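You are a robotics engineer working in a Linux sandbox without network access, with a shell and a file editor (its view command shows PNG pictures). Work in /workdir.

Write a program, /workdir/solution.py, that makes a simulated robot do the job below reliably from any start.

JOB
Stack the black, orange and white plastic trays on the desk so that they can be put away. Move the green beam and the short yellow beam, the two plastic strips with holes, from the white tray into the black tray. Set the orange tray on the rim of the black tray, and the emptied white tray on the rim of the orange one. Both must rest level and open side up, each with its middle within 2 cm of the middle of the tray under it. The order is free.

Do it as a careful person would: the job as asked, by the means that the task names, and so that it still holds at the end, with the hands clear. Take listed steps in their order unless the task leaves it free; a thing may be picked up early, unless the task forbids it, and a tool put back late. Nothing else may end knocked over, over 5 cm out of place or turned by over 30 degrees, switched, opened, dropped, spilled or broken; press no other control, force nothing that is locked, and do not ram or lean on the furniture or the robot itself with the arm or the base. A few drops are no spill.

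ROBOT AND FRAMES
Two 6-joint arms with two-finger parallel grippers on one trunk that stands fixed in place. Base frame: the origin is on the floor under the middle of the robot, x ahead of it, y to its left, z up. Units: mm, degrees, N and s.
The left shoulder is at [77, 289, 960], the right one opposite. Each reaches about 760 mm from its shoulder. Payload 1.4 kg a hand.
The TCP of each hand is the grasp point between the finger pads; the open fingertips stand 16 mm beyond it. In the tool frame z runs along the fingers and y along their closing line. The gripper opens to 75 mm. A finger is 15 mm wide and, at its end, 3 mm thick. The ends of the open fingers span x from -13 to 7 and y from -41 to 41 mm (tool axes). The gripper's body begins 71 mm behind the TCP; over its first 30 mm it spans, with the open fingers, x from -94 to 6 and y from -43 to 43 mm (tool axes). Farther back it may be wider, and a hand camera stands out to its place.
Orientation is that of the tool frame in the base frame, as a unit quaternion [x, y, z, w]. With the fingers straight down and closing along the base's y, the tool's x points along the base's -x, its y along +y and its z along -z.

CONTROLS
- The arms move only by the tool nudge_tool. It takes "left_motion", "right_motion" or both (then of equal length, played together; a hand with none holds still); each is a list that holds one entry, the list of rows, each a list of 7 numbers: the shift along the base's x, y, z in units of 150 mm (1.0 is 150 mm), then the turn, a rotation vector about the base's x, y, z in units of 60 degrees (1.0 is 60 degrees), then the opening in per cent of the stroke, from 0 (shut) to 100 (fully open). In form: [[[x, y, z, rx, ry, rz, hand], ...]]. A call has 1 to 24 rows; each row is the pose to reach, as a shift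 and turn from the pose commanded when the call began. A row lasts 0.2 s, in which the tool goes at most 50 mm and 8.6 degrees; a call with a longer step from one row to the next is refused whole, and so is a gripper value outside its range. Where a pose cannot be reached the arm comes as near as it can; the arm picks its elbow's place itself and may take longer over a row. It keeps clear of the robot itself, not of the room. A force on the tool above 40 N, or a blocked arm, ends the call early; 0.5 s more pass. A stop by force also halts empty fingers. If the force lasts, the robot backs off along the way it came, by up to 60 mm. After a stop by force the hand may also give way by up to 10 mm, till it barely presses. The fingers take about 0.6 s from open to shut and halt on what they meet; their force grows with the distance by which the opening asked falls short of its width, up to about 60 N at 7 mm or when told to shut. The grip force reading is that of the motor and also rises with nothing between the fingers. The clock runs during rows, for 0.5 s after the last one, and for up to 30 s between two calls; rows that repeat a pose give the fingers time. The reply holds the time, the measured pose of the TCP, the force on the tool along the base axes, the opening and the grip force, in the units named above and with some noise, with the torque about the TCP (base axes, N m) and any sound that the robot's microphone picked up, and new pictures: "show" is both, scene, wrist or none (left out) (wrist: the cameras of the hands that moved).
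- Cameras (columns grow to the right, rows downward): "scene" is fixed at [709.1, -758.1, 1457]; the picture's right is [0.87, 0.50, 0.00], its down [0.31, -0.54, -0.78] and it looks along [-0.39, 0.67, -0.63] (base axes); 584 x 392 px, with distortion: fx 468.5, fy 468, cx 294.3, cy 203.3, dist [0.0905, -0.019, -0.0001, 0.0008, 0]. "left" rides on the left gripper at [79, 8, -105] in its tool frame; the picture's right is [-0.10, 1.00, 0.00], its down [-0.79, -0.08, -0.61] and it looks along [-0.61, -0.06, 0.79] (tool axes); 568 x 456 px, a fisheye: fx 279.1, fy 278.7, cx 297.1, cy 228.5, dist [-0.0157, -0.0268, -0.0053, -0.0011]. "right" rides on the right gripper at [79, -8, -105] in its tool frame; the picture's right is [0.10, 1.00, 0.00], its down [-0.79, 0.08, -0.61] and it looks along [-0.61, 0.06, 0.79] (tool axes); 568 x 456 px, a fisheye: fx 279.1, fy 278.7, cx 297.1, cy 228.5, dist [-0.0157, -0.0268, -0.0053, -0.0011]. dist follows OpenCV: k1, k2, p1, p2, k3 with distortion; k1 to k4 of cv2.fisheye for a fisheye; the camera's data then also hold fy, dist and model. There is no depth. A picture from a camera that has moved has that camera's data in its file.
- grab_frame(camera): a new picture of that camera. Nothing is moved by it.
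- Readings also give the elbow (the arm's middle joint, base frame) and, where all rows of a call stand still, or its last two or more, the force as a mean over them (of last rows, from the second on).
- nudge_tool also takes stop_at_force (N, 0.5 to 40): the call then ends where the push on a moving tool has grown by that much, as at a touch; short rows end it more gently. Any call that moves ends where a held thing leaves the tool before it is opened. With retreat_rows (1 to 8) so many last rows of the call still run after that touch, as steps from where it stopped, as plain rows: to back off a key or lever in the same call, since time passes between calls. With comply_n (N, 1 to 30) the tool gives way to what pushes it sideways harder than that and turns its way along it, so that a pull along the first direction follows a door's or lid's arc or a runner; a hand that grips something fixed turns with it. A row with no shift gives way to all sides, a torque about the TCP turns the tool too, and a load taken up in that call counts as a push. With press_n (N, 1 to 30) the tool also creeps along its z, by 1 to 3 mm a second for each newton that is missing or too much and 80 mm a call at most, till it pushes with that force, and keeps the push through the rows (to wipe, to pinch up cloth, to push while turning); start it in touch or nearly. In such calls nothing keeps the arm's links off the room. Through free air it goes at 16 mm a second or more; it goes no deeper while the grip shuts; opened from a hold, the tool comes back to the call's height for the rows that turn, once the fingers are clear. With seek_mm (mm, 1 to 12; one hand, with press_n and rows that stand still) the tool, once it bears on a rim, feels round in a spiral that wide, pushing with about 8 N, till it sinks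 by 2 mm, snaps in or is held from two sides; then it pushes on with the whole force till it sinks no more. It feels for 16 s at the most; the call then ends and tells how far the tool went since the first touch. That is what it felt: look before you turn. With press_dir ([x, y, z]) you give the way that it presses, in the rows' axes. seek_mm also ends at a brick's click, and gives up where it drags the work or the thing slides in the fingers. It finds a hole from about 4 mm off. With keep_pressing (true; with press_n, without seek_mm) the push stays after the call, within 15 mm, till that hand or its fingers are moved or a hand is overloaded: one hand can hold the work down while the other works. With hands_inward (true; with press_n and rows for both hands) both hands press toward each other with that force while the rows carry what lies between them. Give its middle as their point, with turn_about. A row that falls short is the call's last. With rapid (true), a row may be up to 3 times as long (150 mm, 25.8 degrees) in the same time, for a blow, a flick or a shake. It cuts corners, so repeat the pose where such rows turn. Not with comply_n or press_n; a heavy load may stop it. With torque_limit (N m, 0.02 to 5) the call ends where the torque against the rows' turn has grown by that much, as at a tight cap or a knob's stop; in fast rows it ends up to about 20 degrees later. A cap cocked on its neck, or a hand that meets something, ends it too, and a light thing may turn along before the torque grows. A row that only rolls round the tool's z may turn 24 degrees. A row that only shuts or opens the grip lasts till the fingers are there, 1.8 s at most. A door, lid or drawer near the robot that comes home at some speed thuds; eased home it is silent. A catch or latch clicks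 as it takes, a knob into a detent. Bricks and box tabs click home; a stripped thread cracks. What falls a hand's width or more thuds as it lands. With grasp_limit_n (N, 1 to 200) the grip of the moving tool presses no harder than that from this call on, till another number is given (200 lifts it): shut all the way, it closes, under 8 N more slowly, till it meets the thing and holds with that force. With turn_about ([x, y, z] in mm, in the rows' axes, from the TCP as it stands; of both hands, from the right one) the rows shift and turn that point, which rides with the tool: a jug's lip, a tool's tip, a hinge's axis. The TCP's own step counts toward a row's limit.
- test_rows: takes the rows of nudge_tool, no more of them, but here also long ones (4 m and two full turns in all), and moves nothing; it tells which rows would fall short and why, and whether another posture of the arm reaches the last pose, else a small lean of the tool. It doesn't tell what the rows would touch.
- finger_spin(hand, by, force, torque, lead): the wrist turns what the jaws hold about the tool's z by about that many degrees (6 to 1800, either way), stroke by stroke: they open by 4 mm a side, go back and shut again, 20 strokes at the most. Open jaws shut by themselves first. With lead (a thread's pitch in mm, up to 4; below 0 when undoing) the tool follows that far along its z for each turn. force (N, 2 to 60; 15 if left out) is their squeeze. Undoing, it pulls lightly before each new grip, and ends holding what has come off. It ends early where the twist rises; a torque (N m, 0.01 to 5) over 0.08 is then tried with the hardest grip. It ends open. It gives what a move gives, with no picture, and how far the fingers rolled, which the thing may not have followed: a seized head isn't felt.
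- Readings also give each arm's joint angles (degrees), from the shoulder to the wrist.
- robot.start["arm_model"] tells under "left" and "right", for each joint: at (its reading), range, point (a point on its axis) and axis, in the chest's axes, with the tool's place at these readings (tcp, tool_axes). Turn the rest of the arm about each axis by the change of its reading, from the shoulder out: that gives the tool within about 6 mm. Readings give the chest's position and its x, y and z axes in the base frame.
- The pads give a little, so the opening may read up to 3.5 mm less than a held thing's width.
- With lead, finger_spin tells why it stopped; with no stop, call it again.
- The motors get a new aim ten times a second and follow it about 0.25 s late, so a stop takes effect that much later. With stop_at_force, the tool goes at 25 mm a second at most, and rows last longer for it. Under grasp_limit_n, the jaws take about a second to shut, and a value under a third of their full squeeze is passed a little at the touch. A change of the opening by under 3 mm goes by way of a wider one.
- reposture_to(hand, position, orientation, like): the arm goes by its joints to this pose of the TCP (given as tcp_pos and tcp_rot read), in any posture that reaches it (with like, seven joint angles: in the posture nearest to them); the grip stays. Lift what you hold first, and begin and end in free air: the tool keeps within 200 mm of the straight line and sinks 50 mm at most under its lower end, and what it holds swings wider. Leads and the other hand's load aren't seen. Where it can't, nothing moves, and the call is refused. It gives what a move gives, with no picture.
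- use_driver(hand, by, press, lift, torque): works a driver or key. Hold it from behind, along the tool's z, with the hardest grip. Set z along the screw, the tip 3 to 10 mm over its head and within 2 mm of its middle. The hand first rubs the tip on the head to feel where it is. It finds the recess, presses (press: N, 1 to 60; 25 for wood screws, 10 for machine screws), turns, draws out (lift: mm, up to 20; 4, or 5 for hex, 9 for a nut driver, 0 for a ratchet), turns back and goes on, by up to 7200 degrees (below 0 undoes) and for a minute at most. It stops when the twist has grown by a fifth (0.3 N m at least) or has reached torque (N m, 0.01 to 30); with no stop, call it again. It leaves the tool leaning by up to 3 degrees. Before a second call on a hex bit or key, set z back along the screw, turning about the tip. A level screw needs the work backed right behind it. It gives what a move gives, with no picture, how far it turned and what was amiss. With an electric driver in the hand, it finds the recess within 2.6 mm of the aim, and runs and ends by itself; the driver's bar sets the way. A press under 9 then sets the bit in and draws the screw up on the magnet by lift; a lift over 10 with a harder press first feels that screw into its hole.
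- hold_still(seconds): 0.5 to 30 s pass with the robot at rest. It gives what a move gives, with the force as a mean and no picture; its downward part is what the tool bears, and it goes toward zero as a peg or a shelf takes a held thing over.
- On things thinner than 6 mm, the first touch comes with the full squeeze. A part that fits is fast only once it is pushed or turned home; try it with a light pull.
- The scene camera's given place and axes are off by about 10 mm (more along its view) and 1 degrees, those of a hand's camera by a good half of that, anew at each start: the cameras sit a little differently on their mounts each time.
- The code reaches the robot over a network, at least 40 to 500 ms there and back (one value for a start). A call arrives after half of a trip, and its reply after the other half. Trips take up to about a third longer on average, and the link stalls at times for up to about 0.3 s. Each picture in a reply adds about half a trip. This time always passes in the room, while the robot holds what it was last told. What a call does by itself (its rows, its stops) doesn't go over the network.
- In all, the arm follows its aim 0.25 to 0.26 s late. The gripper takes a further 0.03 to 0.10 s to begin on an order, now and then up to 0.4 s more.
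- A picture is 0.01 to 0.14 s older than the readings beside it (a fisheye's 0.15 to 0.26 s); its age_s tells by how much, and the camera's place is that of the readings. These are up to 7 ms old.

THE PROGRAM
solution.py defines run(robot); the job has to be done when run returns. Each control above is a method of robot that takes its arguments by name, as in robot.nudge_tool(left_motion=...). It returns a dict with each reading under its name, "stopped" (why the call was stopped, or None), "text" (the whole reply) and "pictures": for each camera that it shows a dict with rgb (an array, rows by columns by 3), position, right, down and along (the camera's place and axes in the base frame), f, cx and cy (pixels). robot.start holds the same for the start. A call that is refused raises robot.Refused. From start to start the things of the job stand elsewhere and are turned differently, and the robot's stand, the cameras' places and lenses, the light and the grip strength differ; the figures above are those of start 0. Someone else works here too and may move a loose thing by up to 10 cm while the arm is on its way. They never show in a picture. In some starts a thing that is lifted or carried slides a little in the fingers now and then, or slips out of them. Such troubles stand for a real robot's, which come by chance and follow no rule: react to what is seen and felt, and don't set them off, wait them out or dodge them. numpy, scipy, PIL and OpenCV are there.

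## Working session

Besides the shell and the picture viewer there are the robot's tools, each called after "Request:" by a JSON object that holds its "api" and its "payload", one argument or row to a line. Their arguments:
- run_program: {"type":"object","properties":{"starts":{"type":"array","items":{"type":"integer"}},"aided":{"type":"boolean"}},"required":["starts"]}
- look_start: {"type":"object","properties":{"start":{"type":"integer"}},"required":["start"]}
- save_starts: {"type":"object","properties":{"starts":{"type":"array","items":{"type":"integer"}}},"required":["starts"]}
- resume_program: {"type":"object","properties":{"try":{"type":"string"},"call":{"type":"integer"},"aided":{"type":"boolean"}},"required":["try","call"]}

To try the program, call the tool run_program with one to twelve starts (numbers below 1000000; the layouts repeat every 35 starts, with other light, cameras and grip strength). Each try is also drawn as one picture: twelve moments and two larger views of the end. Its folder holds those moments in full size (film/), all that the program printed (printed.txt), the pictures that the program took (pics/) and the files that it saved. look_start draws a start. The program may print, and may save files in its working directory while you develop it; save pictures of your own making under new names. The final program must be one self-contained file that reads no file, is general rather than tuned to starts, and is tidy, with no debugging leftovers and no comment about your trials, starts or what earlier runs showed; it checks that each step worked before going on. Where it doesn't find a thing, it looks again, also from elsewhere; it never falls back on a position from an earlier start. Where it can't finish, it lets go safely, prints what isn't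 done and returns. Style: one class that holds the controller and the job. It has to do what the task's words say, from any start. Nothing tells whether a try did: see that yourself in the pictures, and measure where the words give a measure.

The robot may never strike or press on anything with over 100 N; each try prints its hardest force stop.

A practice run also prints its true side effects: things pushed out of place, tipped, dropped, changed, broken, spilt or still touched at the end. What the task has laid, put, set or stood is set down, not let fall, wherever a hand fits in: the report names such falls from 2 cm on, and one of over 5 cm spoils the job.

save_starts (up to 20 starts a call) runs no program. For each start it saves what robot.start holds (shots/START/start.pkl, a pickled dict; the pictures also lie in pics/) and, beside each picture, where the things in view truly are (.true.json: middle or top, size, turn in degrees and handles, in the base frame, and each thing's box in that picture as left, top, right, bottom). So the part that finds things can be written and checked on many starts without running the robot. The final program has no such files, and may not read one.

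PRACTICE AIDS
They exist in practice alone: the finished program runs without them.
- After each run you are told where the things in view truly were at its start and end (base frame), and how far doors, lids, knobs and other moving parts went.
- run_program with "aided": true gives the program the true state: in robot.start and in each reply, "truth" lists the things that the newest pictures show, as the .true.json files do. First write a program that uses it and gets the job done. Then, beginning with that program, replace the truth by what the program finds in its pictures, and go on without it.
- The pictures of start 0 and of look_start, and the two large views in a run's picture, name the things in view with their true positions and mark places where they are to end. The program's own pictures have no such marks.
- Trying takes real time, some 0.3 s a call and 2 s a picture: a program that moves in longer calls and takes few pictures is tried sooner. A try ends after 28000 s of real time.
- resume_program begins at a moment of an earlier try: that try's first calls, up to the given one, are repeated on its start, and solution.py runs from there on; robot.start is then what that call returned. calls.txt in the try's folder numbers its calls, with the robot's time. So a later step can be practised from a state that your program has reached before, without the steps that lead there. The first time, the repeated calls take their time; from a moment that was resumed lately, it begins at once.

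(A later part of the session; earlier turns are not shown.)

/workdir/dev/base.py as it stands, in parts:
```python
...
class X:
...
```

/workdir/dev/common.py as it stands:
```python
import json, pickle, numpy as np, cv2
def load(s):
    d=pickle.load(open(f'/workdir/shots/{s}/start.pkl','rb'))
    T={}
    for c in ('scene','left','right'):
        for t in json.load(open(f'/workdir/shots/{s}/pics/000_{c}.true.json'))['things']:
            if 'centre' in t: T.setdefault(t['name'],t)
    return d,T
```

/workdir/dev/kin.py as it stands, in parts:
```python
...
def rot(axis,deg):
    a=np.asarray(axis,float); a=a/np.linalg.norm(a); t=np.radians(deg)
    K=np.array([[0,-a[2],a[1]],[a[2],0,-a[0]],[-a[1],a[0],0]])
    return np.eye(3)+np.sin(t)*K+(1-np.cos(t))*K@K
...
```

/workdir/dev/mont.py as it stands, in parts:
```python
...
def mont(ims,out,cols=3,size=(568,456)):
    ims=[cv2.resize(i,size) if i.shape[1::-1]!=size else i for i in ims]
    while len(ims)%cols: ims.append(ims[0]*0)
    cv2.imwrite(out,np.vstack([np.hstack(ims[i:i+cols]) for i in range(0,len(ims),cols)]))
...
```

Request:
{"api": "run_program", "payload": {
  "starts": [3,7,13,19,25,32],
  "aided": true
}}

```text
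start 3: the program ran to its end; ended at 36 s after 20 calls; force stops 0; side effects: none; picture: runs/004_start3/film.png
truly, at the start (base frame, mm): eleven-hole beam middle [550.0, -180.0, 749.0], turned -90.0 degrees; lost parts tray top [605.0, 94.0, 743.0], turned 23.0 degrees; five-hole beam middle [505.0, -180.0, 749.0], turned -90.0 degrees; axles tray middle [481.0, 404.0, 760.0], turned -90.0 degrees; lost parts tray middle [605.0, 94.0, 760.0], turned 23.0 degrees; long beams tray middle [530.0, -180.0, 760.0], turned -90.0 degrees; main keyboard first control key middle [437.0, -469.0, 757.0], slid to -0.0 (shut 0.0, open 4.0); main keyboard first system key middle [443.0, -492.0, 757.0], slid to -0.0 (shut 0.0, open 4.0); main keyboard first shift key middle [458.0, -473.0, 757.0], slid to -0.0 (shut 0.0, open 4.0); main keyboard first alt key middle [450.0, -515.0, 757.0], slid to -0.0 (shut 0.0, open 4.0); main keyboard caps lock key middle [475.0, -463.0, 757.0], slid to -0.0 (shut 0.0, open 4.0); main keyboard letter z key middle [466.0, -503.0, 757.0], slid to -0.0 (shut 0.0, open 4.0); main keyboard letter a key middle [482.0, -489.0, 757.0], slid to -0.0 (shut 0.0, open 4.0); main keyboard letter x key middle [471.0, -521.0, 757.0], slid to -0.0 (shut 0.0, open 4.0); main keyboard tab key middle [492.0, -456.0, 757.0], slid to -0.0 (shut 0.0, open 4.0); main keyboard letter s key middle [487.0, -507.0, 757.0], slid to -0.0 (shut 0.0, open 4.0)
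truly, at the end (base frame, mm): eleven-hole beam middle [550.0, -180.0, 749.0], turned -90.0 degrees; lost parts tray top [605.0, 94.0, 743.0], turned 23.0 degrees; five-hole beam middle [505.0, -180.0, 749.0], turned -90.0 degrees; axles tray middle [501.0, 469.0, 760.0], turned -89.0 degrees; lost parts tray middle [605.0, 94.0, 760.0], turned 23.0 degrees; long beams tray middle [530.0, -180.0, 760.0], turned -90.0 degrees; main keyboard first control key middle [437.0, -469.0, 757.0], slid to -0.0 (shut 0.0, open 4.0); main keyboard first shift key middle [458.0, -473.0, 757.0], slid to -0.0 (shut 0.0, open 4.0); main keyboard caps lock key middle [475.0, -463.0, 757.0], slid to -0.0 (shut 0.0, open 4.0); main keyboard first system key middle [443.0, -492.0, 757.0], slid to -0.0 (shut 0.0, open 4.0); main keyboard tab key middle [492.0, -456.0, 757.0], slid to -0.0 (shut 0.0, open 4.0); main keyboard grave key middle [509.0, -446.0, 757.0], slid to -0.0 (shut 0.0, open 4.0); main keyboard letter a key middle [482.0, -489.0, 757.0], slid to -0.0 (shut 0.0, open 4.0); main keyboard letter z key middle [466.0, -503.0, 757.0], slid to -0.0 (shut 0.0, open 4.0); main keyboard first alt key middle [450.0, -515.0, 757.0], slid to -0.0 (shut 0.0, open 4.0); main keyboard letter q key middle [499.0, -479.0, 757.0], slid to -0.0 (shut 0.0, open 4.0)
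truly, parts that move: main keyboard first control key slides from 0 (shut) to 4 (open) mm: -0 at the start, -0 to -0 on the way, -0 at the end; main keyboard first system key slides from 0 (shut) to 4 (open) mm: -0 at the start, -0 to -0 on the way, -0 at the end; main keyboard first shift key slides from 0 (shut) to 4 (open) mm: -0 at the start, -0 to -0 on the way, -0 at the end; main keyboard first alt key slides from 0 (shut) to 4 (open) mm: -0 at the start, -0 to -0 on the way, -0 at the end; main keyboard caps lock key slides from 0 (shut) to 4 (open) mm: -0 at the start, -0 to -0 on the way, -0 at the end; main keyboard letter z key slides from 0 (shut) to 4 (open) mm: -0 at the start, -0 to -0 on the way, -0 at the end; main keyboard letter a key slides from 0 (shut) to 4 (open) mm: -0 at the start, -0 to -0 on the way, -0 at the end; main keyboard letter x key slides from 0 (shut) to 4 (open) mm: -0 at the start, -0 to -0 on the way, -0 at the end
W t 3.4 cmd [ 500.9 -187.4  880. ] err [-0.6 -0.4  3.6] [ 0.5 -0.2  0.1] F [-5.9, -1.6, -1.4] w 34.1 0.0 None
W t 7.2 cmd [ 500.9 -187.4  830. ] err [1.9 0.5 4.1] [ 0.6 -0.4 -0.4] F [0.4, -1.7, 0.4] w 34.1 0.1 None
W t 13.0 cmd [ 500.9 -187.4  810. ] err [-1.2  1.8 -5.5] [0.1 0.8 0.5] F [3.5, 2.0, -0.9] w 34.1 0.0 None
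B t 17.4 cmd [515.9  29.6 880. ] err [ 2.5 -1.3  4.5] [ 0.5 -0.7 -0.5] F [-6.8, -5.8, -0.9] w 10.2 0.0 None
B t 19.5 cmd [540.2  47.1 820. ] err [ 2.5 -0.6  7.1] [ 0.4 -0.4 -0.5] F [-2.7, -2.6, 0.5] w 10.2 0.1 None
O t 22.5 cmd [451.9 396.8 880. ] err [-3.1 -1.4  1.2] [0.3 0.3 0.3] F [-2.7, -0.7, 0.1] w 33.5 0.1 None
home t 26.8 cmd [ 330. -330.  930.] err [ 1.9  2.1 -2.8] [0.2 0.2 0.2] F [1.3, 1.2, -0.8] w 10.2 0.1 None
O t 28.9 cmd [451.9 396.8 815. ] err [2.6 1.4 4.2] [-0.2 -0.7 -0.1] F [1.2, 0.5, 1.2] w 33.5 0.0 None
B t 32.6 cmd [558.2 111.7 880. ] err [1.  1.7 4.6] [-0.3 -0.8  0.5] F [-0.6, 0.3, -0.1] w 0.0 36.1 None
B t 35.2 cmd [417.9 164.7 900. ] err [ 1.1  0.2 -2.9] [0.2 0.5 0.1] F [4.6, -1.2, 0.0] w 0.0 36.2 None

start 7: the program ran to its end; ended at 34 s after 20 calls; force stops 0; side effects: none; picture: runs/004_start7/film.png
truly, at the start (base frame, mm): eleven-hole beam middle [600.0, -280.0, 749.0], turned -90.0 degrees; lost parts tray top [649.0, -38.0, 743.0], turned 35.0 degrees; five-hole beam middle [555.0, -280.0, 749.0], turned -90.0 degrees; axles tray middle [647.0, 295.0, 760.0], turned -90.0 degrees; lost parts tray middle [649.0, -38.0, 760.0], turned 35.0 degrees; long beams tray middle [580.0, -280.0, 760.0], turned -90.0 degrees; main keyboard first control key middle [487.0, -569.0, 757.0], slid to -0.0 (shut 0.0, open 4.0); main keyboard first system key middle [493.0, -592.0, 757.0], slid to -0.0 (shut 0.0, open 4.0); main keyboard first shift key middle [508.0, -573.0, 757.0], slid to -0.0 (shut 0.0, open 4.0); main keyboard first alt key middle [500.0, -615.0, 757.0], slid to -0.0 (shut 0.0, open 4.0); main keyboard caps lock key middle [525.0, -564.0, 757.0], slid to -0.0 (shut 0.0, open 4.0); main keyboard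 letter z key middle [516.0, -603.0, 757.0], slid to -0.0 (shut 0.0, open 4.0); main keyboard letter a key middle [532.0, -589.0, 757.0], slid to -0.0 (shut 0.0, open 4.0); main keyboard tab key middle [542.0, -556.0, 757.0], slid to -0.0 (shut 0.0, open 4.0); main keyboard letter x key middle [521.0, -621.0, 757.0], slid to -0.0 (shut 0.0, open 4.0); main keyboard letter s key middle [537.0, -607.0, 757.0], slid to -0.0 (shut 0.0, open 4.0)
truly, at the end (base frame, mm): eleven-hole beam middle [600.0, -280.0, 749.0], turned -90.0 degrees; lost parts tray top [649.0, -38.0, 743.0], turned 35.0 degrees; five-hole beam middle [555.0, -280.0, 749.0], turned -90.0 degrees; axles tray middle [647.0, 295.0, 760.0], turned -90.0 degrees; lost parts tray middle [649.0, -38.0, 760.0], turned 35.0 degrees; long beams tray middle [580.0, -280.0, 760.0], turned -90.0 degrees; main keyboard first control key middle [487.0, -569.0, 757.0], slid to -0.0 (shut 0.0, open 4.0); main keyboard first shift key middle [508.0, -573.0, 757.0], slid to -0.0 (shut 0.0, open 4.0); main keyboard caps lock key middle [525.0, -564.0, 757.0], slid to -0.0 (shut 0.0, open 4.0); main keyboard first system key middle [493.0, -592.0, 757.0], slid to -0.0 (shut 0.0, open 4.0); main keyboard tab key middle [542.0, -556.0, 757.0], slid to -0.0 (shut 0.0, open 4.0); main keyboard grave key middle [559.0, -546.0, 757.0], slid to -0.0 (shut 0.0, open 4.0); red ball middle [620.0, -468.0, 766.0], turned -90.0 degrees; main keyboard letter a key middle [532.0, -589.0, 757.0], slid to -0.0 (shut 0.0, open 4.0); main keyboard escape key middle [585.0, -539.0, 757.0], slid to -0.0 (shut 0.0, open 4.0); main keyboard letter z key middle [516.0, -603.0, 757.0], slid to -0.0 (shut 0.0, open 4.0)
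truly, parts that move: main keyboard first control key slides from 0 (shut) to 4 (open) mm: -0 at the start, -0 to -0 on the way, -0 at the end; main keyboard first system key slides from 0 (shut) to 4 (open) mm: -0 at the start, -0 to -0 on the way, -0 at the end; main keyboard first shift key slides from 0 (shut) to 4 (open) mm: -0 at the start, -0 to -0 on the way, -0 at the end; main keyboard first alt key slides from 0 (shut) to 4 (open) mm: -0 at the start, -0 to -0 on the way, -0 at the end; main keyboard caps lock key slides from 0 (shut) to 4 (open) mm: -0 at the start, -0 to -0 on the way, -0 at the end; main keyboard letter z key slides from 0 (shut) to 4 (open) mm: -0 at the start, -0 to -0 on the way, -0 at the end; main keyboard letter a key slides from 0 (shut) to 4 (open) mm: -0 at the start, -0 to -0 on the way, -0 at the end; main keyboard tab key slides from 0 (shut) to 4 (open) mm: -0 at the start, -0 to -0 on the way, -0 at the end
W t 3.6 cmd [ 550.  -281.2  880. ] err [ 0.8 -1.5  6.4] [ 0.3 -0.7  0. ] F [-3.0, -0.3, 0.7] w 33.9 0.1 None
W t 7.2 cmd [ 550.  -281.2  830. ] err [ 0.2 -0.8 -2. ] [ 0.4  0.1 -0.5] F [4.6, -0.4, 0.8] w 33.9 0.0 None
W t 12.8 cmd [ 550.  -281.2  810. ] err [-1.4  3.3 -7. ] [0.6 1.  0.6] F [4.4, 0.3, -0.3] w 33.9 0.1 None
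B t 16.9 cmd [575.9 -70.5 880. ] err [ 1.2 -2.3  3.1] [ 0.  -0.5 -0.6] F [3.7, 0.1, 0.7] w 10.9 0.2 None
B t 18.6 cmd [603.3 -58.3 820. ] err [ 1.4 -1.6  6.7] [ 0.1 -0.2 -0.3] F [-5.7, -3.5, 0.4] w 10.9 0.1 None
O t 22.7 cmd [577.  295.6 880. ] err [-6.9 -1.4 -4.5] [0.1 1.4 0.3] F [-8.6, -1.0, -3.3] w 33.3 0.1 None
home t 26.4 cmd [ 330. -330.  930.] err [ 2.7  2.4 -1.7] [0.3 0.  0.1] F [-0.6, 0.1, -1.0] w 10.9 0.1 None
O t 28.3 cmd [617.  295.3 815. ] err [0.2 2.2 8. ] [-0.3 -0.5 -0.2] F [-4.7, 0.9, 0.7] w 33.3 0.2 None
B t 31.7 cmd [544.9  21.7 880. ] err [0.7 1.  3.7] [-0.3 -0.5  0.4] F [-8.3, 3.6, -1.2] w 0.1 42.3 None
B t 33.4 cmd [475.5  61.5 900. ] err [-0.6  1.2 -7.1] [0.4 0.8 0.2] F [10.0, -5.2, -0.5] w 0.1 42.0 None

start 13: the program ran to its end; ended at 34 s after 20 calls; force stops 0; side effects: none; picture: runs/004_start13/film.png
truly, at the start (base frame, mm): eleven-hole beam middle [550.0, -230.0, 749.0], turned -90.0 degrees; lost parts tray top [501.0, 69.0, 743.0], turned 156.0 degrees; five-hole beam middle [505.0, -230.0, 749.0], turned -90.0 degrees; axles tray middle [594.0, 334.0, 760.0], turned -90.0 degrees; lost parts tray middle [501.0, 69.0, 760.0], turned 156.0 degrees; long beams tray middle [530.0, -230.0, 760.0], turned -90.0 degrees; main keyboard first control key middle [437.0, -519.0, 757.0], slid to -0.0 (shut 0.0, open 4.0); main keyboard first system key middle [443.0, -542.0, 757.0], slid to -0.0 (shut 0.0, open 4.0); main keyboard first shift key middle [458.0, -523.0, 757.0], slid to -0.0 (shut 0.0, open 4.0); main keyboard first alt key middle [450.0, -565.0, 757.0], slid to -0.0 (shut 0.0, open 4.0); main keyboard caps lock key middle [475.0, -513.0, 757.0], slid to -0.0 (shut 0.0, open 4.0); main keyboard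 letter z key middle [466.0, -553.0, 757.0], slid to -0.0 (shut 0.0, open 4.0); main keyboard letter a key middle [482.0, -539.0, 757.0], slid to -0.0 (shut 0.0, open 4.0); main keyboard tab key middle [492.0, -506.0, 757.0], slid to -0.0 (shut 0.0, open 4.0); main keyboard letter x key middle [471.0, -571.0, 757.0], slid to -0.0 (shut 0.0, open 4.0); main keyboard letter s key middle [487.0, -557.0, 757.0], slid to -0.0 (shut 0.0, open 4.0)
truly, at the end (base frame, mm): eleven-hole beam middle [550.0, -230.0, 749.0], turned -90.0 degrees; lost parts tray top [501.0, 69.0, 743.0], turned 156.0 degrees; five-hole beam middle [505.0, -230.0, 749.0], turned -90.0 degrees; axles tray middle [594.0, 334.0, 760.0], turned -90.0 degrees; lost parts tray middle [501.0, 69.0, 760.0], turned 156.0 degrees; long beams tray middle [530.0, -230.0, 760.0], turned -90.0 degrees; main keyboard first control key middle [437.0, -519.0, 757.0], slid to -0.0 (shut 0.0, open 4.0); main keyboard first shift key middle [458.0, -523.0, 757.0], slid to -0.0 (shut 0.0, open 4.0); main keyboard caps lock key middle [475.0, -513.0, 757.0], slid to -0.0 (shut 0.0, open 4.0); main keyboard tab key middle [492.0, -506.0, 757.0], slid to -0.0 (shut 0.0, open 4.0); main keyboard first system key middle [443.0, -542.0, 757.0], slid to -0.0 (shut 0.0, open 4.0); main keyboard grave key middle [509.0, -496.0, 757.0], slid to -0.0 (shut 0.0, open 4.0); red ball middle [570.0, -418.0, 766.0], turned -90.0 degrees; main keyboard letter a key middle [482.0, -539.0, 757.0], slid to -0.0 (shut 0.0, open 4.0); main keyboard escape key middle [535.0, -489.0, 757.0], slid to -0.0 (shut 0.0, open 4.0); main keyboard digit one key middle [514.0, -514.0, 757.0], slid to -0.0 (shut 0.0, open 4.0)
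truly, parts that move: main keyboard first control key slides from 0 (shut) to 4 (open) mm: -0 at the start, -0 to -0 on the way, -0 at the end; main keyboard first system key slides from 0 (shut) to 4 (open) mm: -0 at the start, -0 to -0 on the way, -0 at the end; main keyboard first shift key slides from 0 (shut) to 4 (open) mm: -0 at the start, -0 to -0 on the way, -0 at the end; main keyboard first alt key slides from 0 (shut) to 4 (open) mm: -0 at the start, -0 to -0 on the way, -0 at the end; main keyboard caps lock key slides from 0 (shut) to 4 (open) mm: -0 at the start, -0 to -0 on the way, -0 at the end; main keyboard letter z key slides from 0 (shut) to 4 (open) mm: -0 at the start, -0 to -0 on the way, -0 at the end; main keyboard letter a key slides from 0 (shut) to 4 (open) mm: -0 at the start, -0 to -0 on the way, -0 at the end; main keyboard tab key slides from 0 (shut) to 4 (open) mm: -0 at the start, -0 to -0 on the way, -0 at the end
W t 3.4 cmd [ 500.3 -234.4  880. ] err [-1.9 -3.1  2.6] [ 0.2 -0.1  0.3] F [-5.7, -2.1, -0.7] w 34.0 0.0 None
W t 7.0 cmd [ 500.3 -234.4  830. ] err [ 0.5 -0.6  1.8] [ 0.3 -0.3 -0.6] F [1.0, 0.6, 1.8] w 34.0 0.0 None
W t 12.7 cmd [ 500.3 -234.4  810. ] err [-0.8  0.5 -4.7] [-0.   0.6  0.6] F [5.8, 2.2, -1.0] w 34.0 0.1 None
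B t 16.9 cmd [462.7  36.9 880. ] err [ 1.  -1.7  4.6] [ 0.3 -0.5 -0.5] F [-4.0, -3.5, -0.5] w 10.8 0.0 None
B t 18.5 cmd [462.7  36.9 820. ] err [ 0.8 -1.7 -2.1] [-0.3  0.1 -0.7] F [4.0, 2.6, -0.6] w 10.8 0.0 None
O t 22.1 cmd [564.1 332.1 880. ] err [-1.6 -1.8  4.1] [ 0.3 -0.3  0.1] F [-6.7, -1.3, -0.2] w 33.7 0.0 None
home t 25.9 cmd [ 330. -330.  930.] err [-1.8  1.4 -3.8] [ 0.3  0.8 -0.1] F [1.2, 1.2, -2.0] w 10.8 0.1 None
O t 28.0 cmd [564.1 332.1 815. ] err [-1.4  1.2 -4.8] [-0.1  0.5 -0.2] F [5.3, 0.3, -0.8] w 33.7 0.1 None
B t 31.2 cmd [456.7  92.2 880. ] err [-3.3  4.7 -9.1] [0.6 1.  0.6] F [0.4, -0.5, -3.2] w 0.0 40.4 None
B t 33.6 cmd [323.8 161.8 900. ] err [ 2.8  0.5 -2.6] [-0.1 -0.2  0.2] F [3.5, -0.6, -0.1] w 0.0 40.8 None

start 19: the program ran to its end; ended at 35 s after 20 calls; force stops 0; side effects: none; picture: runs/004_start19/film.png
truly, at the start (base frame, mm): eleven-hole beam middle [550.0, -180.0, 749.0], turned -90.0 degrees; lost parts tray top [486.0, 14.0, 743.0], turned 168.0 degrees; five-hole beam middle [505.0, -180.0, 749.0], turned -90.0 degrees; axles tray middle [477.0, 405.0, 760.0], turned -90.0 degrees; lost parts tray middle [486.0, 14.0, 760.0], turned 168.0 degrees; long beams tray middle [530.0, -180.0, 760.0], turned -90.0 degrees; main keyboard first control key middle [437.0, -469.0, 757.0], slid to -0.0 (shut 0.0, open 4.0); main keyboard first system key middle [443.0, -492.0, 757.0], slid to -0.0 (shut 0.0, open 4.0); main keyboard first shift key middle [458.0, -473.0, 757.0], slid to -0.0 (shut 0.0, open 4.0); main keyboard first alt key middle [450.0, -515.0, 757.0], slid to -0.0 (shut 0.0, open 4.0); main keyboard letter z key middle [466.0, -503.0, 757.0], slid to -0.0 (shut 0.0, open 4.0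); main keyboard caps lock key middle [475.0, -463.0, 757.0], slid to -0.0 (shut 0.0, open 4.0); main keyboard letter x key middle [471.0, -521.0, 757.0], slid to -0.0 (shut 0.0, open 4.0); main keyboard letter a key middle [482.0, -489.0, 757.0], slid to -0.0 (shut 0.0, open 4.0); main keyboard tab key middle [492.0, -456.0, 757.0], slid to -0.0 (shut 0.0, open 4.0); main keyboard letter s key middle [487.0, -507.0, 757.0], slid to -0.0 (shut 0.0, open 4.0)
truly, at the end (base frame, mm): eleven-hole beam middle [550.0, -180.0, 749.0], turned -90.0 degrees; lost parts tray top [486.0, 14.0, 743.0], turned 168.0 degrees; five-hole beam middle [505.0, -180.0, 749.0], turned -90.0 degrees; axles tray middle [551.0, 346.0, 760.0], turned -86.0 degrees; lost parts tray middle [486.0, 14.0, 760.0], turned 168.0 degrees; long beams tray middle [530.0, -180.0, 760.0], turned -90.0 degrees; main keyboard first control key middle [437.0, -469.0, 757.0], slid to -0.0 (shut 0.0, open 4.0); main keyboard first shift key middle [458.0, -473.0, 757.0], slid to -0.0 (shut 0.0, open 4.0); main keyboard caps lock key middle [475.0, -463.0, 757.0], slid to -0.0 (shut 0.0, open 4.0); main keyboard first system key middle [443.0, -492.0, 757.0], slid to -0.0 (shut 0.0, open 4.0); main keyboard tab key middle [492.0, -456.0, 757.0], slid to -0.0 (shut 0.0, open 4.0); main keyboard grave key middle [509.0, -446.0, 757.0], slid to -0.0 (shut 0.0, open 4.0); main keyboard letter a key middle [482.0, -489.0, 757.0], slid to -0.0 (shut 0.0, open 4.0); main keyboard letter z key middle [466.0, -503.0, 757.0], slid to -0.0 (shut 0.0, open 4.0); main keyboard first alt key middle [450.0, -515.0, 757.0], slid to -0.0 (shut 0.0, open 4.0); main keyboard letter q key middle [499.0, -479.0, 757.0],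 slid to -0.0 (shut 0.0, open 4.0)
truly, parts that move: main keyboard first control key slides from 0 (shut) to 4 (open) mm: -0 at the start, -0 to -0 on the way, -0 at the end; main keyboard first system key slides from 0 (shut) to 4 (open) mm: -0 at the start, -0 to -0 on the way, -0 at the end; main keyboard first shift key slides from 0 (shut) to 4 (open) mm: -0 at the start, -0 to -0 on the way, -0 at the end; main keyboard first alt key slides from 0 (shut) to 4 (open) mm: -0 at the start, -0 to -0 on the way, -0 at the end; main keyboard letter z key slides from 0 (shut) to 4 (open) mm: -0 at the start, -0 to -0 on the way, -0 at the end; main keyboard caps lock key slides from 0 (shut) to 4 (open) mm: -0 at the start, -0 to -0 on the way, -0 at the end; main keyboard letter x key slides from 0 (shut) to 4 (open) mm: -0 at the start, -0 to -0 on the way, -0 at the end; main keyboard letter a key slides from 0 (shut) to 4 (open) mm: -0 at the start, -0 to -0 on the way, -0 at the end
W t 3.5 cmd [ 500.9 -187.4  880. ] err [0.3 0.1 3.4] [ 0.2 -0.4  0.2] F [0.0, -1.0, 0.3] w 34.1 0.0 None
W t 7.3 cmd [ 500.9 -187.4  830. ] err [2.  0.7 2.8] [ 0.3 -0.6 -0.6] F [0.3, -0.1, 0.2] w 34.1 0.0 None
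W t 13.1 cmd [ 500.9 -187.4  810. ] err [-2.5  2.2 -5.8] [0.2 0.7 0.5] F [4.8, 1.0, -1.6] w 34.1 0.0 None
B t 17.3 cmd [445.8 -15.7 880. ] err [-0.9 -3.5 -7.6] [-0.6  0.6 -0.6] F [-0.5, -0.2, -1.4] w 10.8 0.0 None
B t 19.1 cmd [445.8 -15.7 820. ] err [4.6 1.2 8.3] [ 0.5 -0.8 -0.4] F [-0.3, 0.2, 1.3] w 10.8 0.0 None
O t 22.7 cmd [447.9 397.7 880. ] err [-2.8 -0.3  2.4] [0.1 0.4 0.4] F [-3.3, -1.1, -0.1] w 33.3 0.0 None
home t 26.4 cmd [ 330. -330.  930.] err [-2.   1.6 -4. ] [ 0.2  0.6 -0.1] F [4.3, 0.7, -1.4] w 10.8 0.1 None
O t 28.5 cmd [447.9 397.7 815. ] err [1.2 0.  3.4] [-0.1 -0.2 -0.3] F [0.2, 0.9, 0.7] w 33.3 0.0 None
B t 32.5 cmd [444.5  41.9 880. ] err [-0.3  1.3  3.1] [-0.2 -0.3  0.5] F [-3.9, 3.0, -0.6] w 0.4 41.7 None
B t 35.1 cmd [320.  125.5 900. ] err [ 1.  -1.5 -2.5] [0.  0.3 0. ] F [3.3, -2.3, 0.7] w 0.4 42.0 None

start 25: the program ran to its end; ended at 33 s after 20 calls; force stops 0; side effects: none; picture: runs/004_start25/film.png
truly, at the start (base frame, mm): eleven-hole beam middle [550.0, -230.0, 749.0], turned -90.0 degrees; lost parts tray top [536.0, 66.0, 743.0], turned 12.0 degrees; five-hole beam middle [505.0, -230.0, 749.0], turned -90.0 degrees; axles tray middle [599.0, 350.0, 760.0], turned -90.0 degrees; lost parts tray middle [536.0, 66.0, 760.0], turned 12.0 degrees; long beams tray middle [530.0, -230.0, 760.0], turned -90.0 degrees; red ball middle [570.0, -418.0, 766.0], turned -90.0 degrees
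truly, at the end (base frame, mm): eleven-hole beam middle [550.0, -230.0, 749.0], turned -90.0 degrees; lost parts tray top [536.0, 66.0, 743.0], turned 12.0 degrees; five-hole beam middle [505.0, -230.0, 749.0], turned -90.0 degrees; axles tray middle [599.0, 350.0, 760.0], turned -90.0 degrees; lost parts tray middle [536.0, 66.0, 760.0], turned 12.0 degrees; long beams tray middle [530.0, -230.0, 760.0], turned -90.0 degrees; main keyboard first control key middle [437.0, -519.0, 757.0], slid to -0.0 (shut 0.0, open 4.0); main keyboard first shift key middle [458.0, -523.0, 757.0], slid to -0.0 (shut 0.0, open 4.0); main keyboard caps lock key middle [475.0, -513.0, 757.0], slid to -0.0 (shut 0.0, open 4.0); main keyboard tab key middle [492.0, -506.0, 757.0], slid to -0.0 (shut 0.0, open 4.0); main keyboard first system key middle [443.0, -542.0, 757.0], slid to -0.0 (shut 0.0, open 4.0); main keyboard grave key middle [509.0, -496.0, 757.0], slid to -0.0 (shut 0.0, open 4.0); red ball middle [570.0, -418.0, 766.0], turned -90.0 degrees; main keyboard letter a key middle [482.0, -539.0, 757.0], slid to -0.0 (shut 0.0, open 4.0); main keyboard escape key middle [535.0, -489.0, 757.0], slid to -0.0 (shut 0.0, open 4.0); main keyboard letter q key middle [499.0, -529.0, 757.0], slid to -0.0 (shut 0.0, open 4.0)
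truly, parts that move: main keyboard escape key slides from 0 (shut) to 4 (open) mm: -0 at the start, -0 to -0 on the way, -0 at the end; main keyboard grave key slides from 0 (shut) to 4 (open) mm: -0 at the start, -0 to -0 on the way, -0 at the end; main keyboard tab key slides from 0 (shut) to 4 (open) mm: -0 at the start, -0 to -0 on the way, -0 at the end; main keyboard caps lock key slides from 0 (shut) to 4 (open) mm: -0 at the start, -0 to -0 on the way, -0 at the end; main keyboard digit one key slides from 0 (shut) to 4 (open) mm: -0 at the start, -0 to -0 on the way, -0 at the end; main keyboard first control key slides from 0 (shut) to 4 (open) mm: -0 at the start, -0 to -0 on the way, -0 at the end; main keyboard first shift key slides from 0 (shut) to 4 (open) mm: -0 at the start, -0 to -0 on the way, -0 at the end; main keyboard letter q key slides from 0 (shut) to 4 (open) mm: -0 at the start, -0 to -0 on the way, -0 at the end
W t 2.6 cmd [ 500.3 -234.4  880. ] err [-2.1  0.2  3.2] [-0.2 -0.3 -0.3] F [-5.5, -1.1, -0.8] w 34.1 0.1 None
W t 6.3 cmd [ 500.3 -234.4  830. ] err [ 2.6 -0.4  4.8] [ 0.6 -0.6 -0.6] F [0.8, -0.2, 1.2] w 34.1 0.0 None
W t 11.9 cmd [ 500.3 -234.4  810. ] err [-1.   1.9 -5.7] [0.2 0.6 0.5] F [2.2, 1.5, -0.4] w 34.1 0.1 None
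B t 16.1 cmd [496.4  35.5 880. ] err [ 1.  -0.8  4.8] [ 0.6 -0.6 -0.5] F [-6.5, -5.1, -0.9] w 11.1 0.1 None
B t 17.7 cmd [496.4  35.5 820. ] err [ -2.8  -2.  -10.5] [-0.7  1.1 -0.2] F [5.7, 5.2, -1.4] w 11.1 0.0 None
O t 21.0 cmd [569.1 347.2 880. ] err [0.8 0.4 3.3] [ 0.3 -0.6  0.2] F [-8.5, -0.6, -1.2] w 34.1 0.1 None
home t 24.8 cmd [ 330. -330.  930.] err [-1.8  0.6 -3.8] [ 0.2  0.6 -0.2] F [3.8, 0.5, -0.1] w 11.1 0.0 None
O t 26.8 cmd [569.1 347.2 815. ] err [-2.4  0.3 -8.2] [-0.5  1.  -0.3] F [4.7, 0.3, -0.3] w 34.1 0.1 None
B t 30.0 cmd [491.1  88.1 880. ] err [-0.9  1.4 -6.8] [0.5 0.5 0.5] F [0.8, -0.2, -1.3] w 0.0 45.5 None
B t 32.5 cmd [356.5 154.2 900. ] err [ 1.9 -1.7 -2.4] [-0.  -0.   0.1] F [2.8, -1.8, 0.4] w 0.0 45.4 None

start 32: the program ran to its end; ended at 37 s after 20 calls; force stops 0; side effects: none; picture: runs/004_start32/film.png
truly, at the start (base frame, mm): eleven-hole beam middle [600.0, -230.0, 749.0], turned -90.0 degrees; lost parts tray top [576.0, -23.0, 743.0], turned 179.0 degrees; five-hole beam middle [555.0, -230.0, 749.0], turned -90.0 degrees; axles tray middle [511.0, 232.0, 760.0], turned -90.0 degrees; lost parts tray middle [576.0, -23.0, 760.0], turned 179.0 degrees; long beams tray middle [580.0, -230.0, 760.0], turned -90.0 degrees; main keyboard first control key middle [487.0, -519.0, 757.0], slid to -0.0 (shut 0.0, open 4.0); main keyboard first system key middle [493.0, -542.0, 757.0], slid to -0.0 (shut 0.0, open 4.0); main keyboard first alt key middle [500.0, -565.0, 757.0], slid to -0.0 (shut 0.0, open 4.0); main keyboard first shift key middle [508.0, -523.0, 757.0], slid to -0.0 (shut 0.0, open 4.0); main keyboard letter z key middle [516.0, -553.0, 757.0], slid to -0.0 (shut 0.0, open 4.0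); main keyboard letter x key middle [521.0, -571.0, 757.0], slid to -0.0 (shut 0.0, open 4.0); main keyboard caps lock key middle [525.0, -514.0, 757.0], slid to -0.0 (shut 0.0, open 4.0); main keyboard letter a key middle [532.0, -539.0, 757.0], slid to -0.0 (shut 0.0, open 4.0); main keyboard letter c key middle [527.0, -590.0, 757.0], slid to -0.0 (shut 0.0, open 4.0); main keyboard letter s key middle [537.0, -557.0, 757.0], slid to -0.0 (shut 0.0, open 4.0)
truly, at the end (base frame, mm): eleven-hole beam middle [600.0, -230.0, 749.0], turned -90.0 degrees; lost parts tray top [576.0, -23.0, 743.0], turned 179.0 degrees; five-hole beam middle [555.0, -230.0, 749.0], turned -90.0 degrees; axles tray middle [511.0, 232.0, 760.0], turned -90.0 degrees; lost parts tray middle [576.0, -23.0, 760.0], turned 179.0 degrees; long beams tray middle [580.0, -230.0, 760.0], turned -90.0 degrees; main keyboard first control key middle [487.0, -519.0, 757.0], slid to -0.0 (shut 0.0, open 4.0); main keyboard first shift key middle [508.0, -523.0, 757.0], slid to -0.0 (shut 0.0, open 4.0); main keyboard caps lock key middle [525.0, -514.0, 757.0], slid to -0.0 (shut 0.0, open 4.0); main keyboard first system key middle [493.0, -542.0, 757.0], slid to -0.0 (shut 0.0, open 4.0); main keyboard tab key middle [542.0, -506.0, 757.0], slid to -0.0 (shut 0.0, open 4.0); main keyboard grave key middle [559.0, -496.0, 757.0], slid to -0.0 (shut 0.0, open 4.0); main keyboard letter a key middle [532.0, -539.0, 757.0], slid to -0.0 (shut 0.0, open 4.0); main keyboard first alt key middle [500.0, -565.0, 757.0], slid to -0.0 (shut 0.0, open 4.0); main keyboard letter z key middle [516.0, -553.0, 757.0], slid to -0.0 (shut 0.0, open 4.0); main keyboard letter q key middle [549.0, -529.0, 757.0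], slid to -0.0 (shut 0.0, open 4.0)
truly, parts that move: main keyboard first control key slides from 0 (shut) to 4 (open) mm: -0 at the start, -0 to -0 on the way, -0 at the end; main keyboard first system key slides from 0 (shut) to 4 (open) mm: -0 at the start, -0 to -0 on the way, -0 at the end; main keyboard first alt key slides from 0 (shut) to 4 (open) mm: -0 at the start, -0 to -0 on the way, -0 at the end; main keyboard first shift key slides from 0 (shut) to 4 (open) mm: -0 at the start, -0 to -0 on the way, -0 at the end; main keyboard letter z key slides from 0 (shut) to 4 (open) mm: -0 at the start, -0 to -0 on the way, -0 at the end; main keyboard letter x key slides from 0 (shut) to 4 (open) mm: -0 at the start, -0 to -0 on the way, -0 at the end; main keyboard caps lock key slides from 0 (shut) to 4 (open) mm: -0 at the start, -0 to -0 on the way, -0 at the end; main keyboard letter a key slides from 0 (shut) to 4 (open) mm: -0 at the start, -0 to -0 on the way, -0 at the end
W t 3.9 cmd [ 550.3 -234.   880. ] err [-1.4  0.2 -2.9] [0.2 0.2 0.2] F [9.4, 1.3, 1.4] w 33.2 0.0 None
W t 7.9 cmd [ 550.3 -234.   830. ] err [-2.  -1.  -6.4] [ 0.   0.8 -0.6] F [7.1, 1.6, -0.3] w 33.2 0.1 None
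W t 13.9 cmd [ 550.3 -234.   810. ] err [-2.6  2.1 -6. ] [0.2 0.7 0.4] F [3.5, 1.3, -0.6] w 33.2 0.1 None
B t 18.1 cmd [531.9 -46.6 880. ] err [-1.  -2.2 -0.1] [-0.1  0.  -0.6] F [-4.0, -2.6, -1.4] w 10.3 0.1 None
B t 20.1 cmd [531.9 -46.6 820. ] err [-3.4 -2.6 -9.3] [-0.9  1.4 -0.4] F [5.7, 2.1, -2.0] w 10.3 0.1 None
O t 23.8 cmd [481.3 236.5 880. ] err [-1.1 -0.1  2.4] [ 0.4 -0.   0.3] F [-1.6, -0.2, 0.4] w 34.4 0.1 None
home t 28.0 cmd [ 330. -330.  930.] err [ 2.9  2.4 -1.7] [ 0.2 -0.1  0.2] F [6.6, 0.0, 1.7] w 10.3 0.0 None
O t 30.1 cmd [481.3 236.5 815. ] err [ 0.9  1.2 -0.7] [-0.   0.1 -0.2] F [3.2, 0.0, 0.3] w 34.4 0.1 None
B t 33.6 cmd [533.6   3.5 880. ] err [-0.1 -1.4  5. ] [-0.3 -0.4  0.3] F [-7.5, 5.0, -0.3] w 0.0 42.7 None
B t 36.4 cmd [406.5  83.1 900. ] err [-0.9 -1.4 -5.1] [0.2 0.3 0. ] F [2.5, -1.5, -0.6] w 0.0 42.5 None
```

```bash
cd /workdir; cat >> dev/common.py <<'E'
import glob, os
NAMES={'long beams tray':'white','lost parts tray':'black','axles tray':'orange','eleven-hole beam':'green','five-hole beam':'yellow'}
def frames(run):
    """every picture of a logged run with the readings and the truth at that time"""
    log=pickle.load(open(f'{run}/log.pkl','rb')); st={}; T={}
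    for i,r in enumerate(log):
        st.update(r)
        for t in r.get('truth',[]):
            if t['name'] in NAMES and 'centre' in t: T[NAMES[t['name']]]=t
        for c,p in (r.get('pictures') or {}).items():
            yield dict(run=run,i=i,cam=c,pic=p,st=dict(st),T=dict(T),tag=r.get('tag',''))
def shots(s):
    d,T=load(s)
    for c,p in d['pictures'].items():
        yield dict(run=f'shot{s}',i=0,cam=c,pic=p,st=d,T={NAMES[k]:v for k,v in T.items() if k in NAMES},tag='start')
E
cat > dev/t1.py <<'E'
import sys; sys.path.insert(0,'/workdir/dev')
from common import *; from kin import *; from mont import mont
def project(pic,P):
    Rc=np.array([pic['right'],pic['down'],pic['along']]); X=(P-pic['position'])@Rc.T
    r=np.hypot(X[...,0],X[...,1])+1e-9; k=pic['dist']
    if pic['model']=='fisheye':
        t=np.arctan2(r,X[...,2]); t2=t*t; s=t*(1+t2*(k[0]+t2*(k[1]+t2*(k[2]+t2*k[3]))))/r
    else:
        r2=(r/X[...,2])**2; s=(1+r2*(k[0]+r2*k[1]))/X[...,2]
    return np.stack([pic['f']*s*X[...,0]+pic['cx'],pic['fy']*s*X[...,1]+pic['cy']],-1)
if __name__=='__main__':
    ims=[]
    for run in ['runs/004_start7','runs/004_start19','runs/004_start25']:
      for f in list(frames(run))[3:]:
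        if f['i'] not in (2,4,8,14,18) and f['i'] not in (15,19): continue
        im=f['pic']['rgb'][:,:,::-1].copy()
        for n in ('white','black','orange'):
            t=f['T'][n]; R=rot([0,0,1],t['yaw'])
            c=np.array([[95,65],[-95,65],[-95,-65],[95,-65],[95,65]]); P=np.concatenate([np.linspace(c[i],c[i+1],12) for i in range(4)])
            uv=project(f['pic'],np.c_[P,np.full(len(P),20)]@R.T+t['centre'])
            for u in uv: cv2.circle(im,tuple(np.int32(u)),1,(0,255,0),-1)
        ims.append(im)
    mont(ims[:12],'dev/m0.png',4,(426,342))
E
python3 dev/t1.py
```

```text
(no output)
```

View /workdir/dev/m0.png

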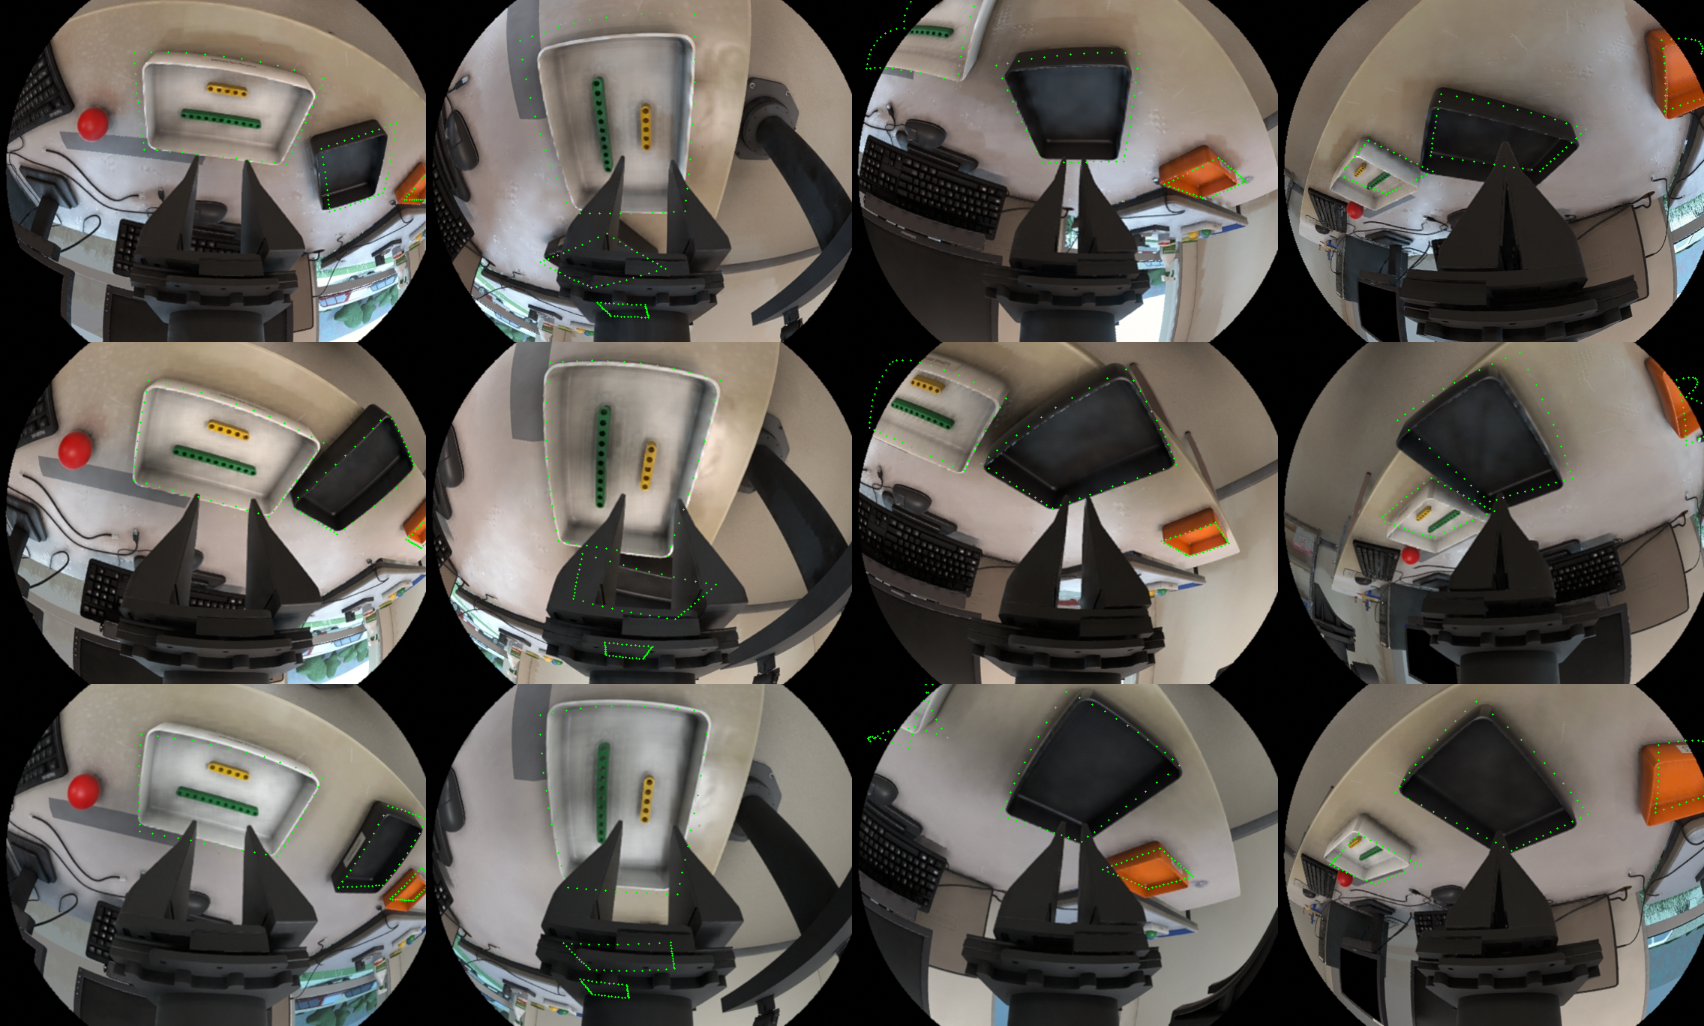

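```bash
cd /workdir; cat > dev/tips.py <<'E'
import sys; sys.path.insert(0,'/workdir/dev')
from t1 import *
# mean gripper picture and tip crops
crops=[]
for s in range(0,35,2):
    for f in shots(s):
        if f['cam']!='right': continue
        im=f['pic']['rgb'][:,:,::-1]
        crops.append(np.hstack([im[175:235,200:260],im[180:240,340:400]]))
a=np.vstack([np.hstack(crops[i:i+6]) for i in range(0,18,6)])
a=cv2.resize(a,None,fx=2.3,fy=2.3,interpolation=cv2.INTER_CUBIC)
ims=[]
for c in ('left','right'):
    st=np.array([f['pic']['rgb'].max(2) for s in range(35) for f in shots(s) if f['cam']==c])
    im=cv2.cvtColor(np.percentile(st,70,axis=0).astype(np.uint8),cv2.COLOR_GRAY2BGR)
    f=[f for f in shots(0) if f['cam']==c][0]
    R=Rot.from_quat(f['st'][c+'_tcp_rot']).as_matrix(); p=np.array(f['st'][c+'_tcp_pos'])
    for sg in (-1,1):
        for P in [(4,37.5,16),(4,41,16),(7,43,-5),(9,66,-55),(9,37.5,-55),(-13,37.5,16),(-50,37.5,-55),(9,68,-68),(9,45,-75),(0,45,-100),(-94,43,-71),(-94,0,-71),(9,0,-62)]:
            u=project(f['pic'],p+R@(np.array(P)*[1,sg,1])); cv2.circle(im,tuple(np.int32(u+.5)),2,(0,0,255),-1)
    ims.append(cv2.resize(im,(828,665)))
cv2.imwrite('dev/m0.png',np.vstack([a[:,:1656],np.hstack(ims)]))
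E
python3 dev/tips.py
```

```text
(no output)
```

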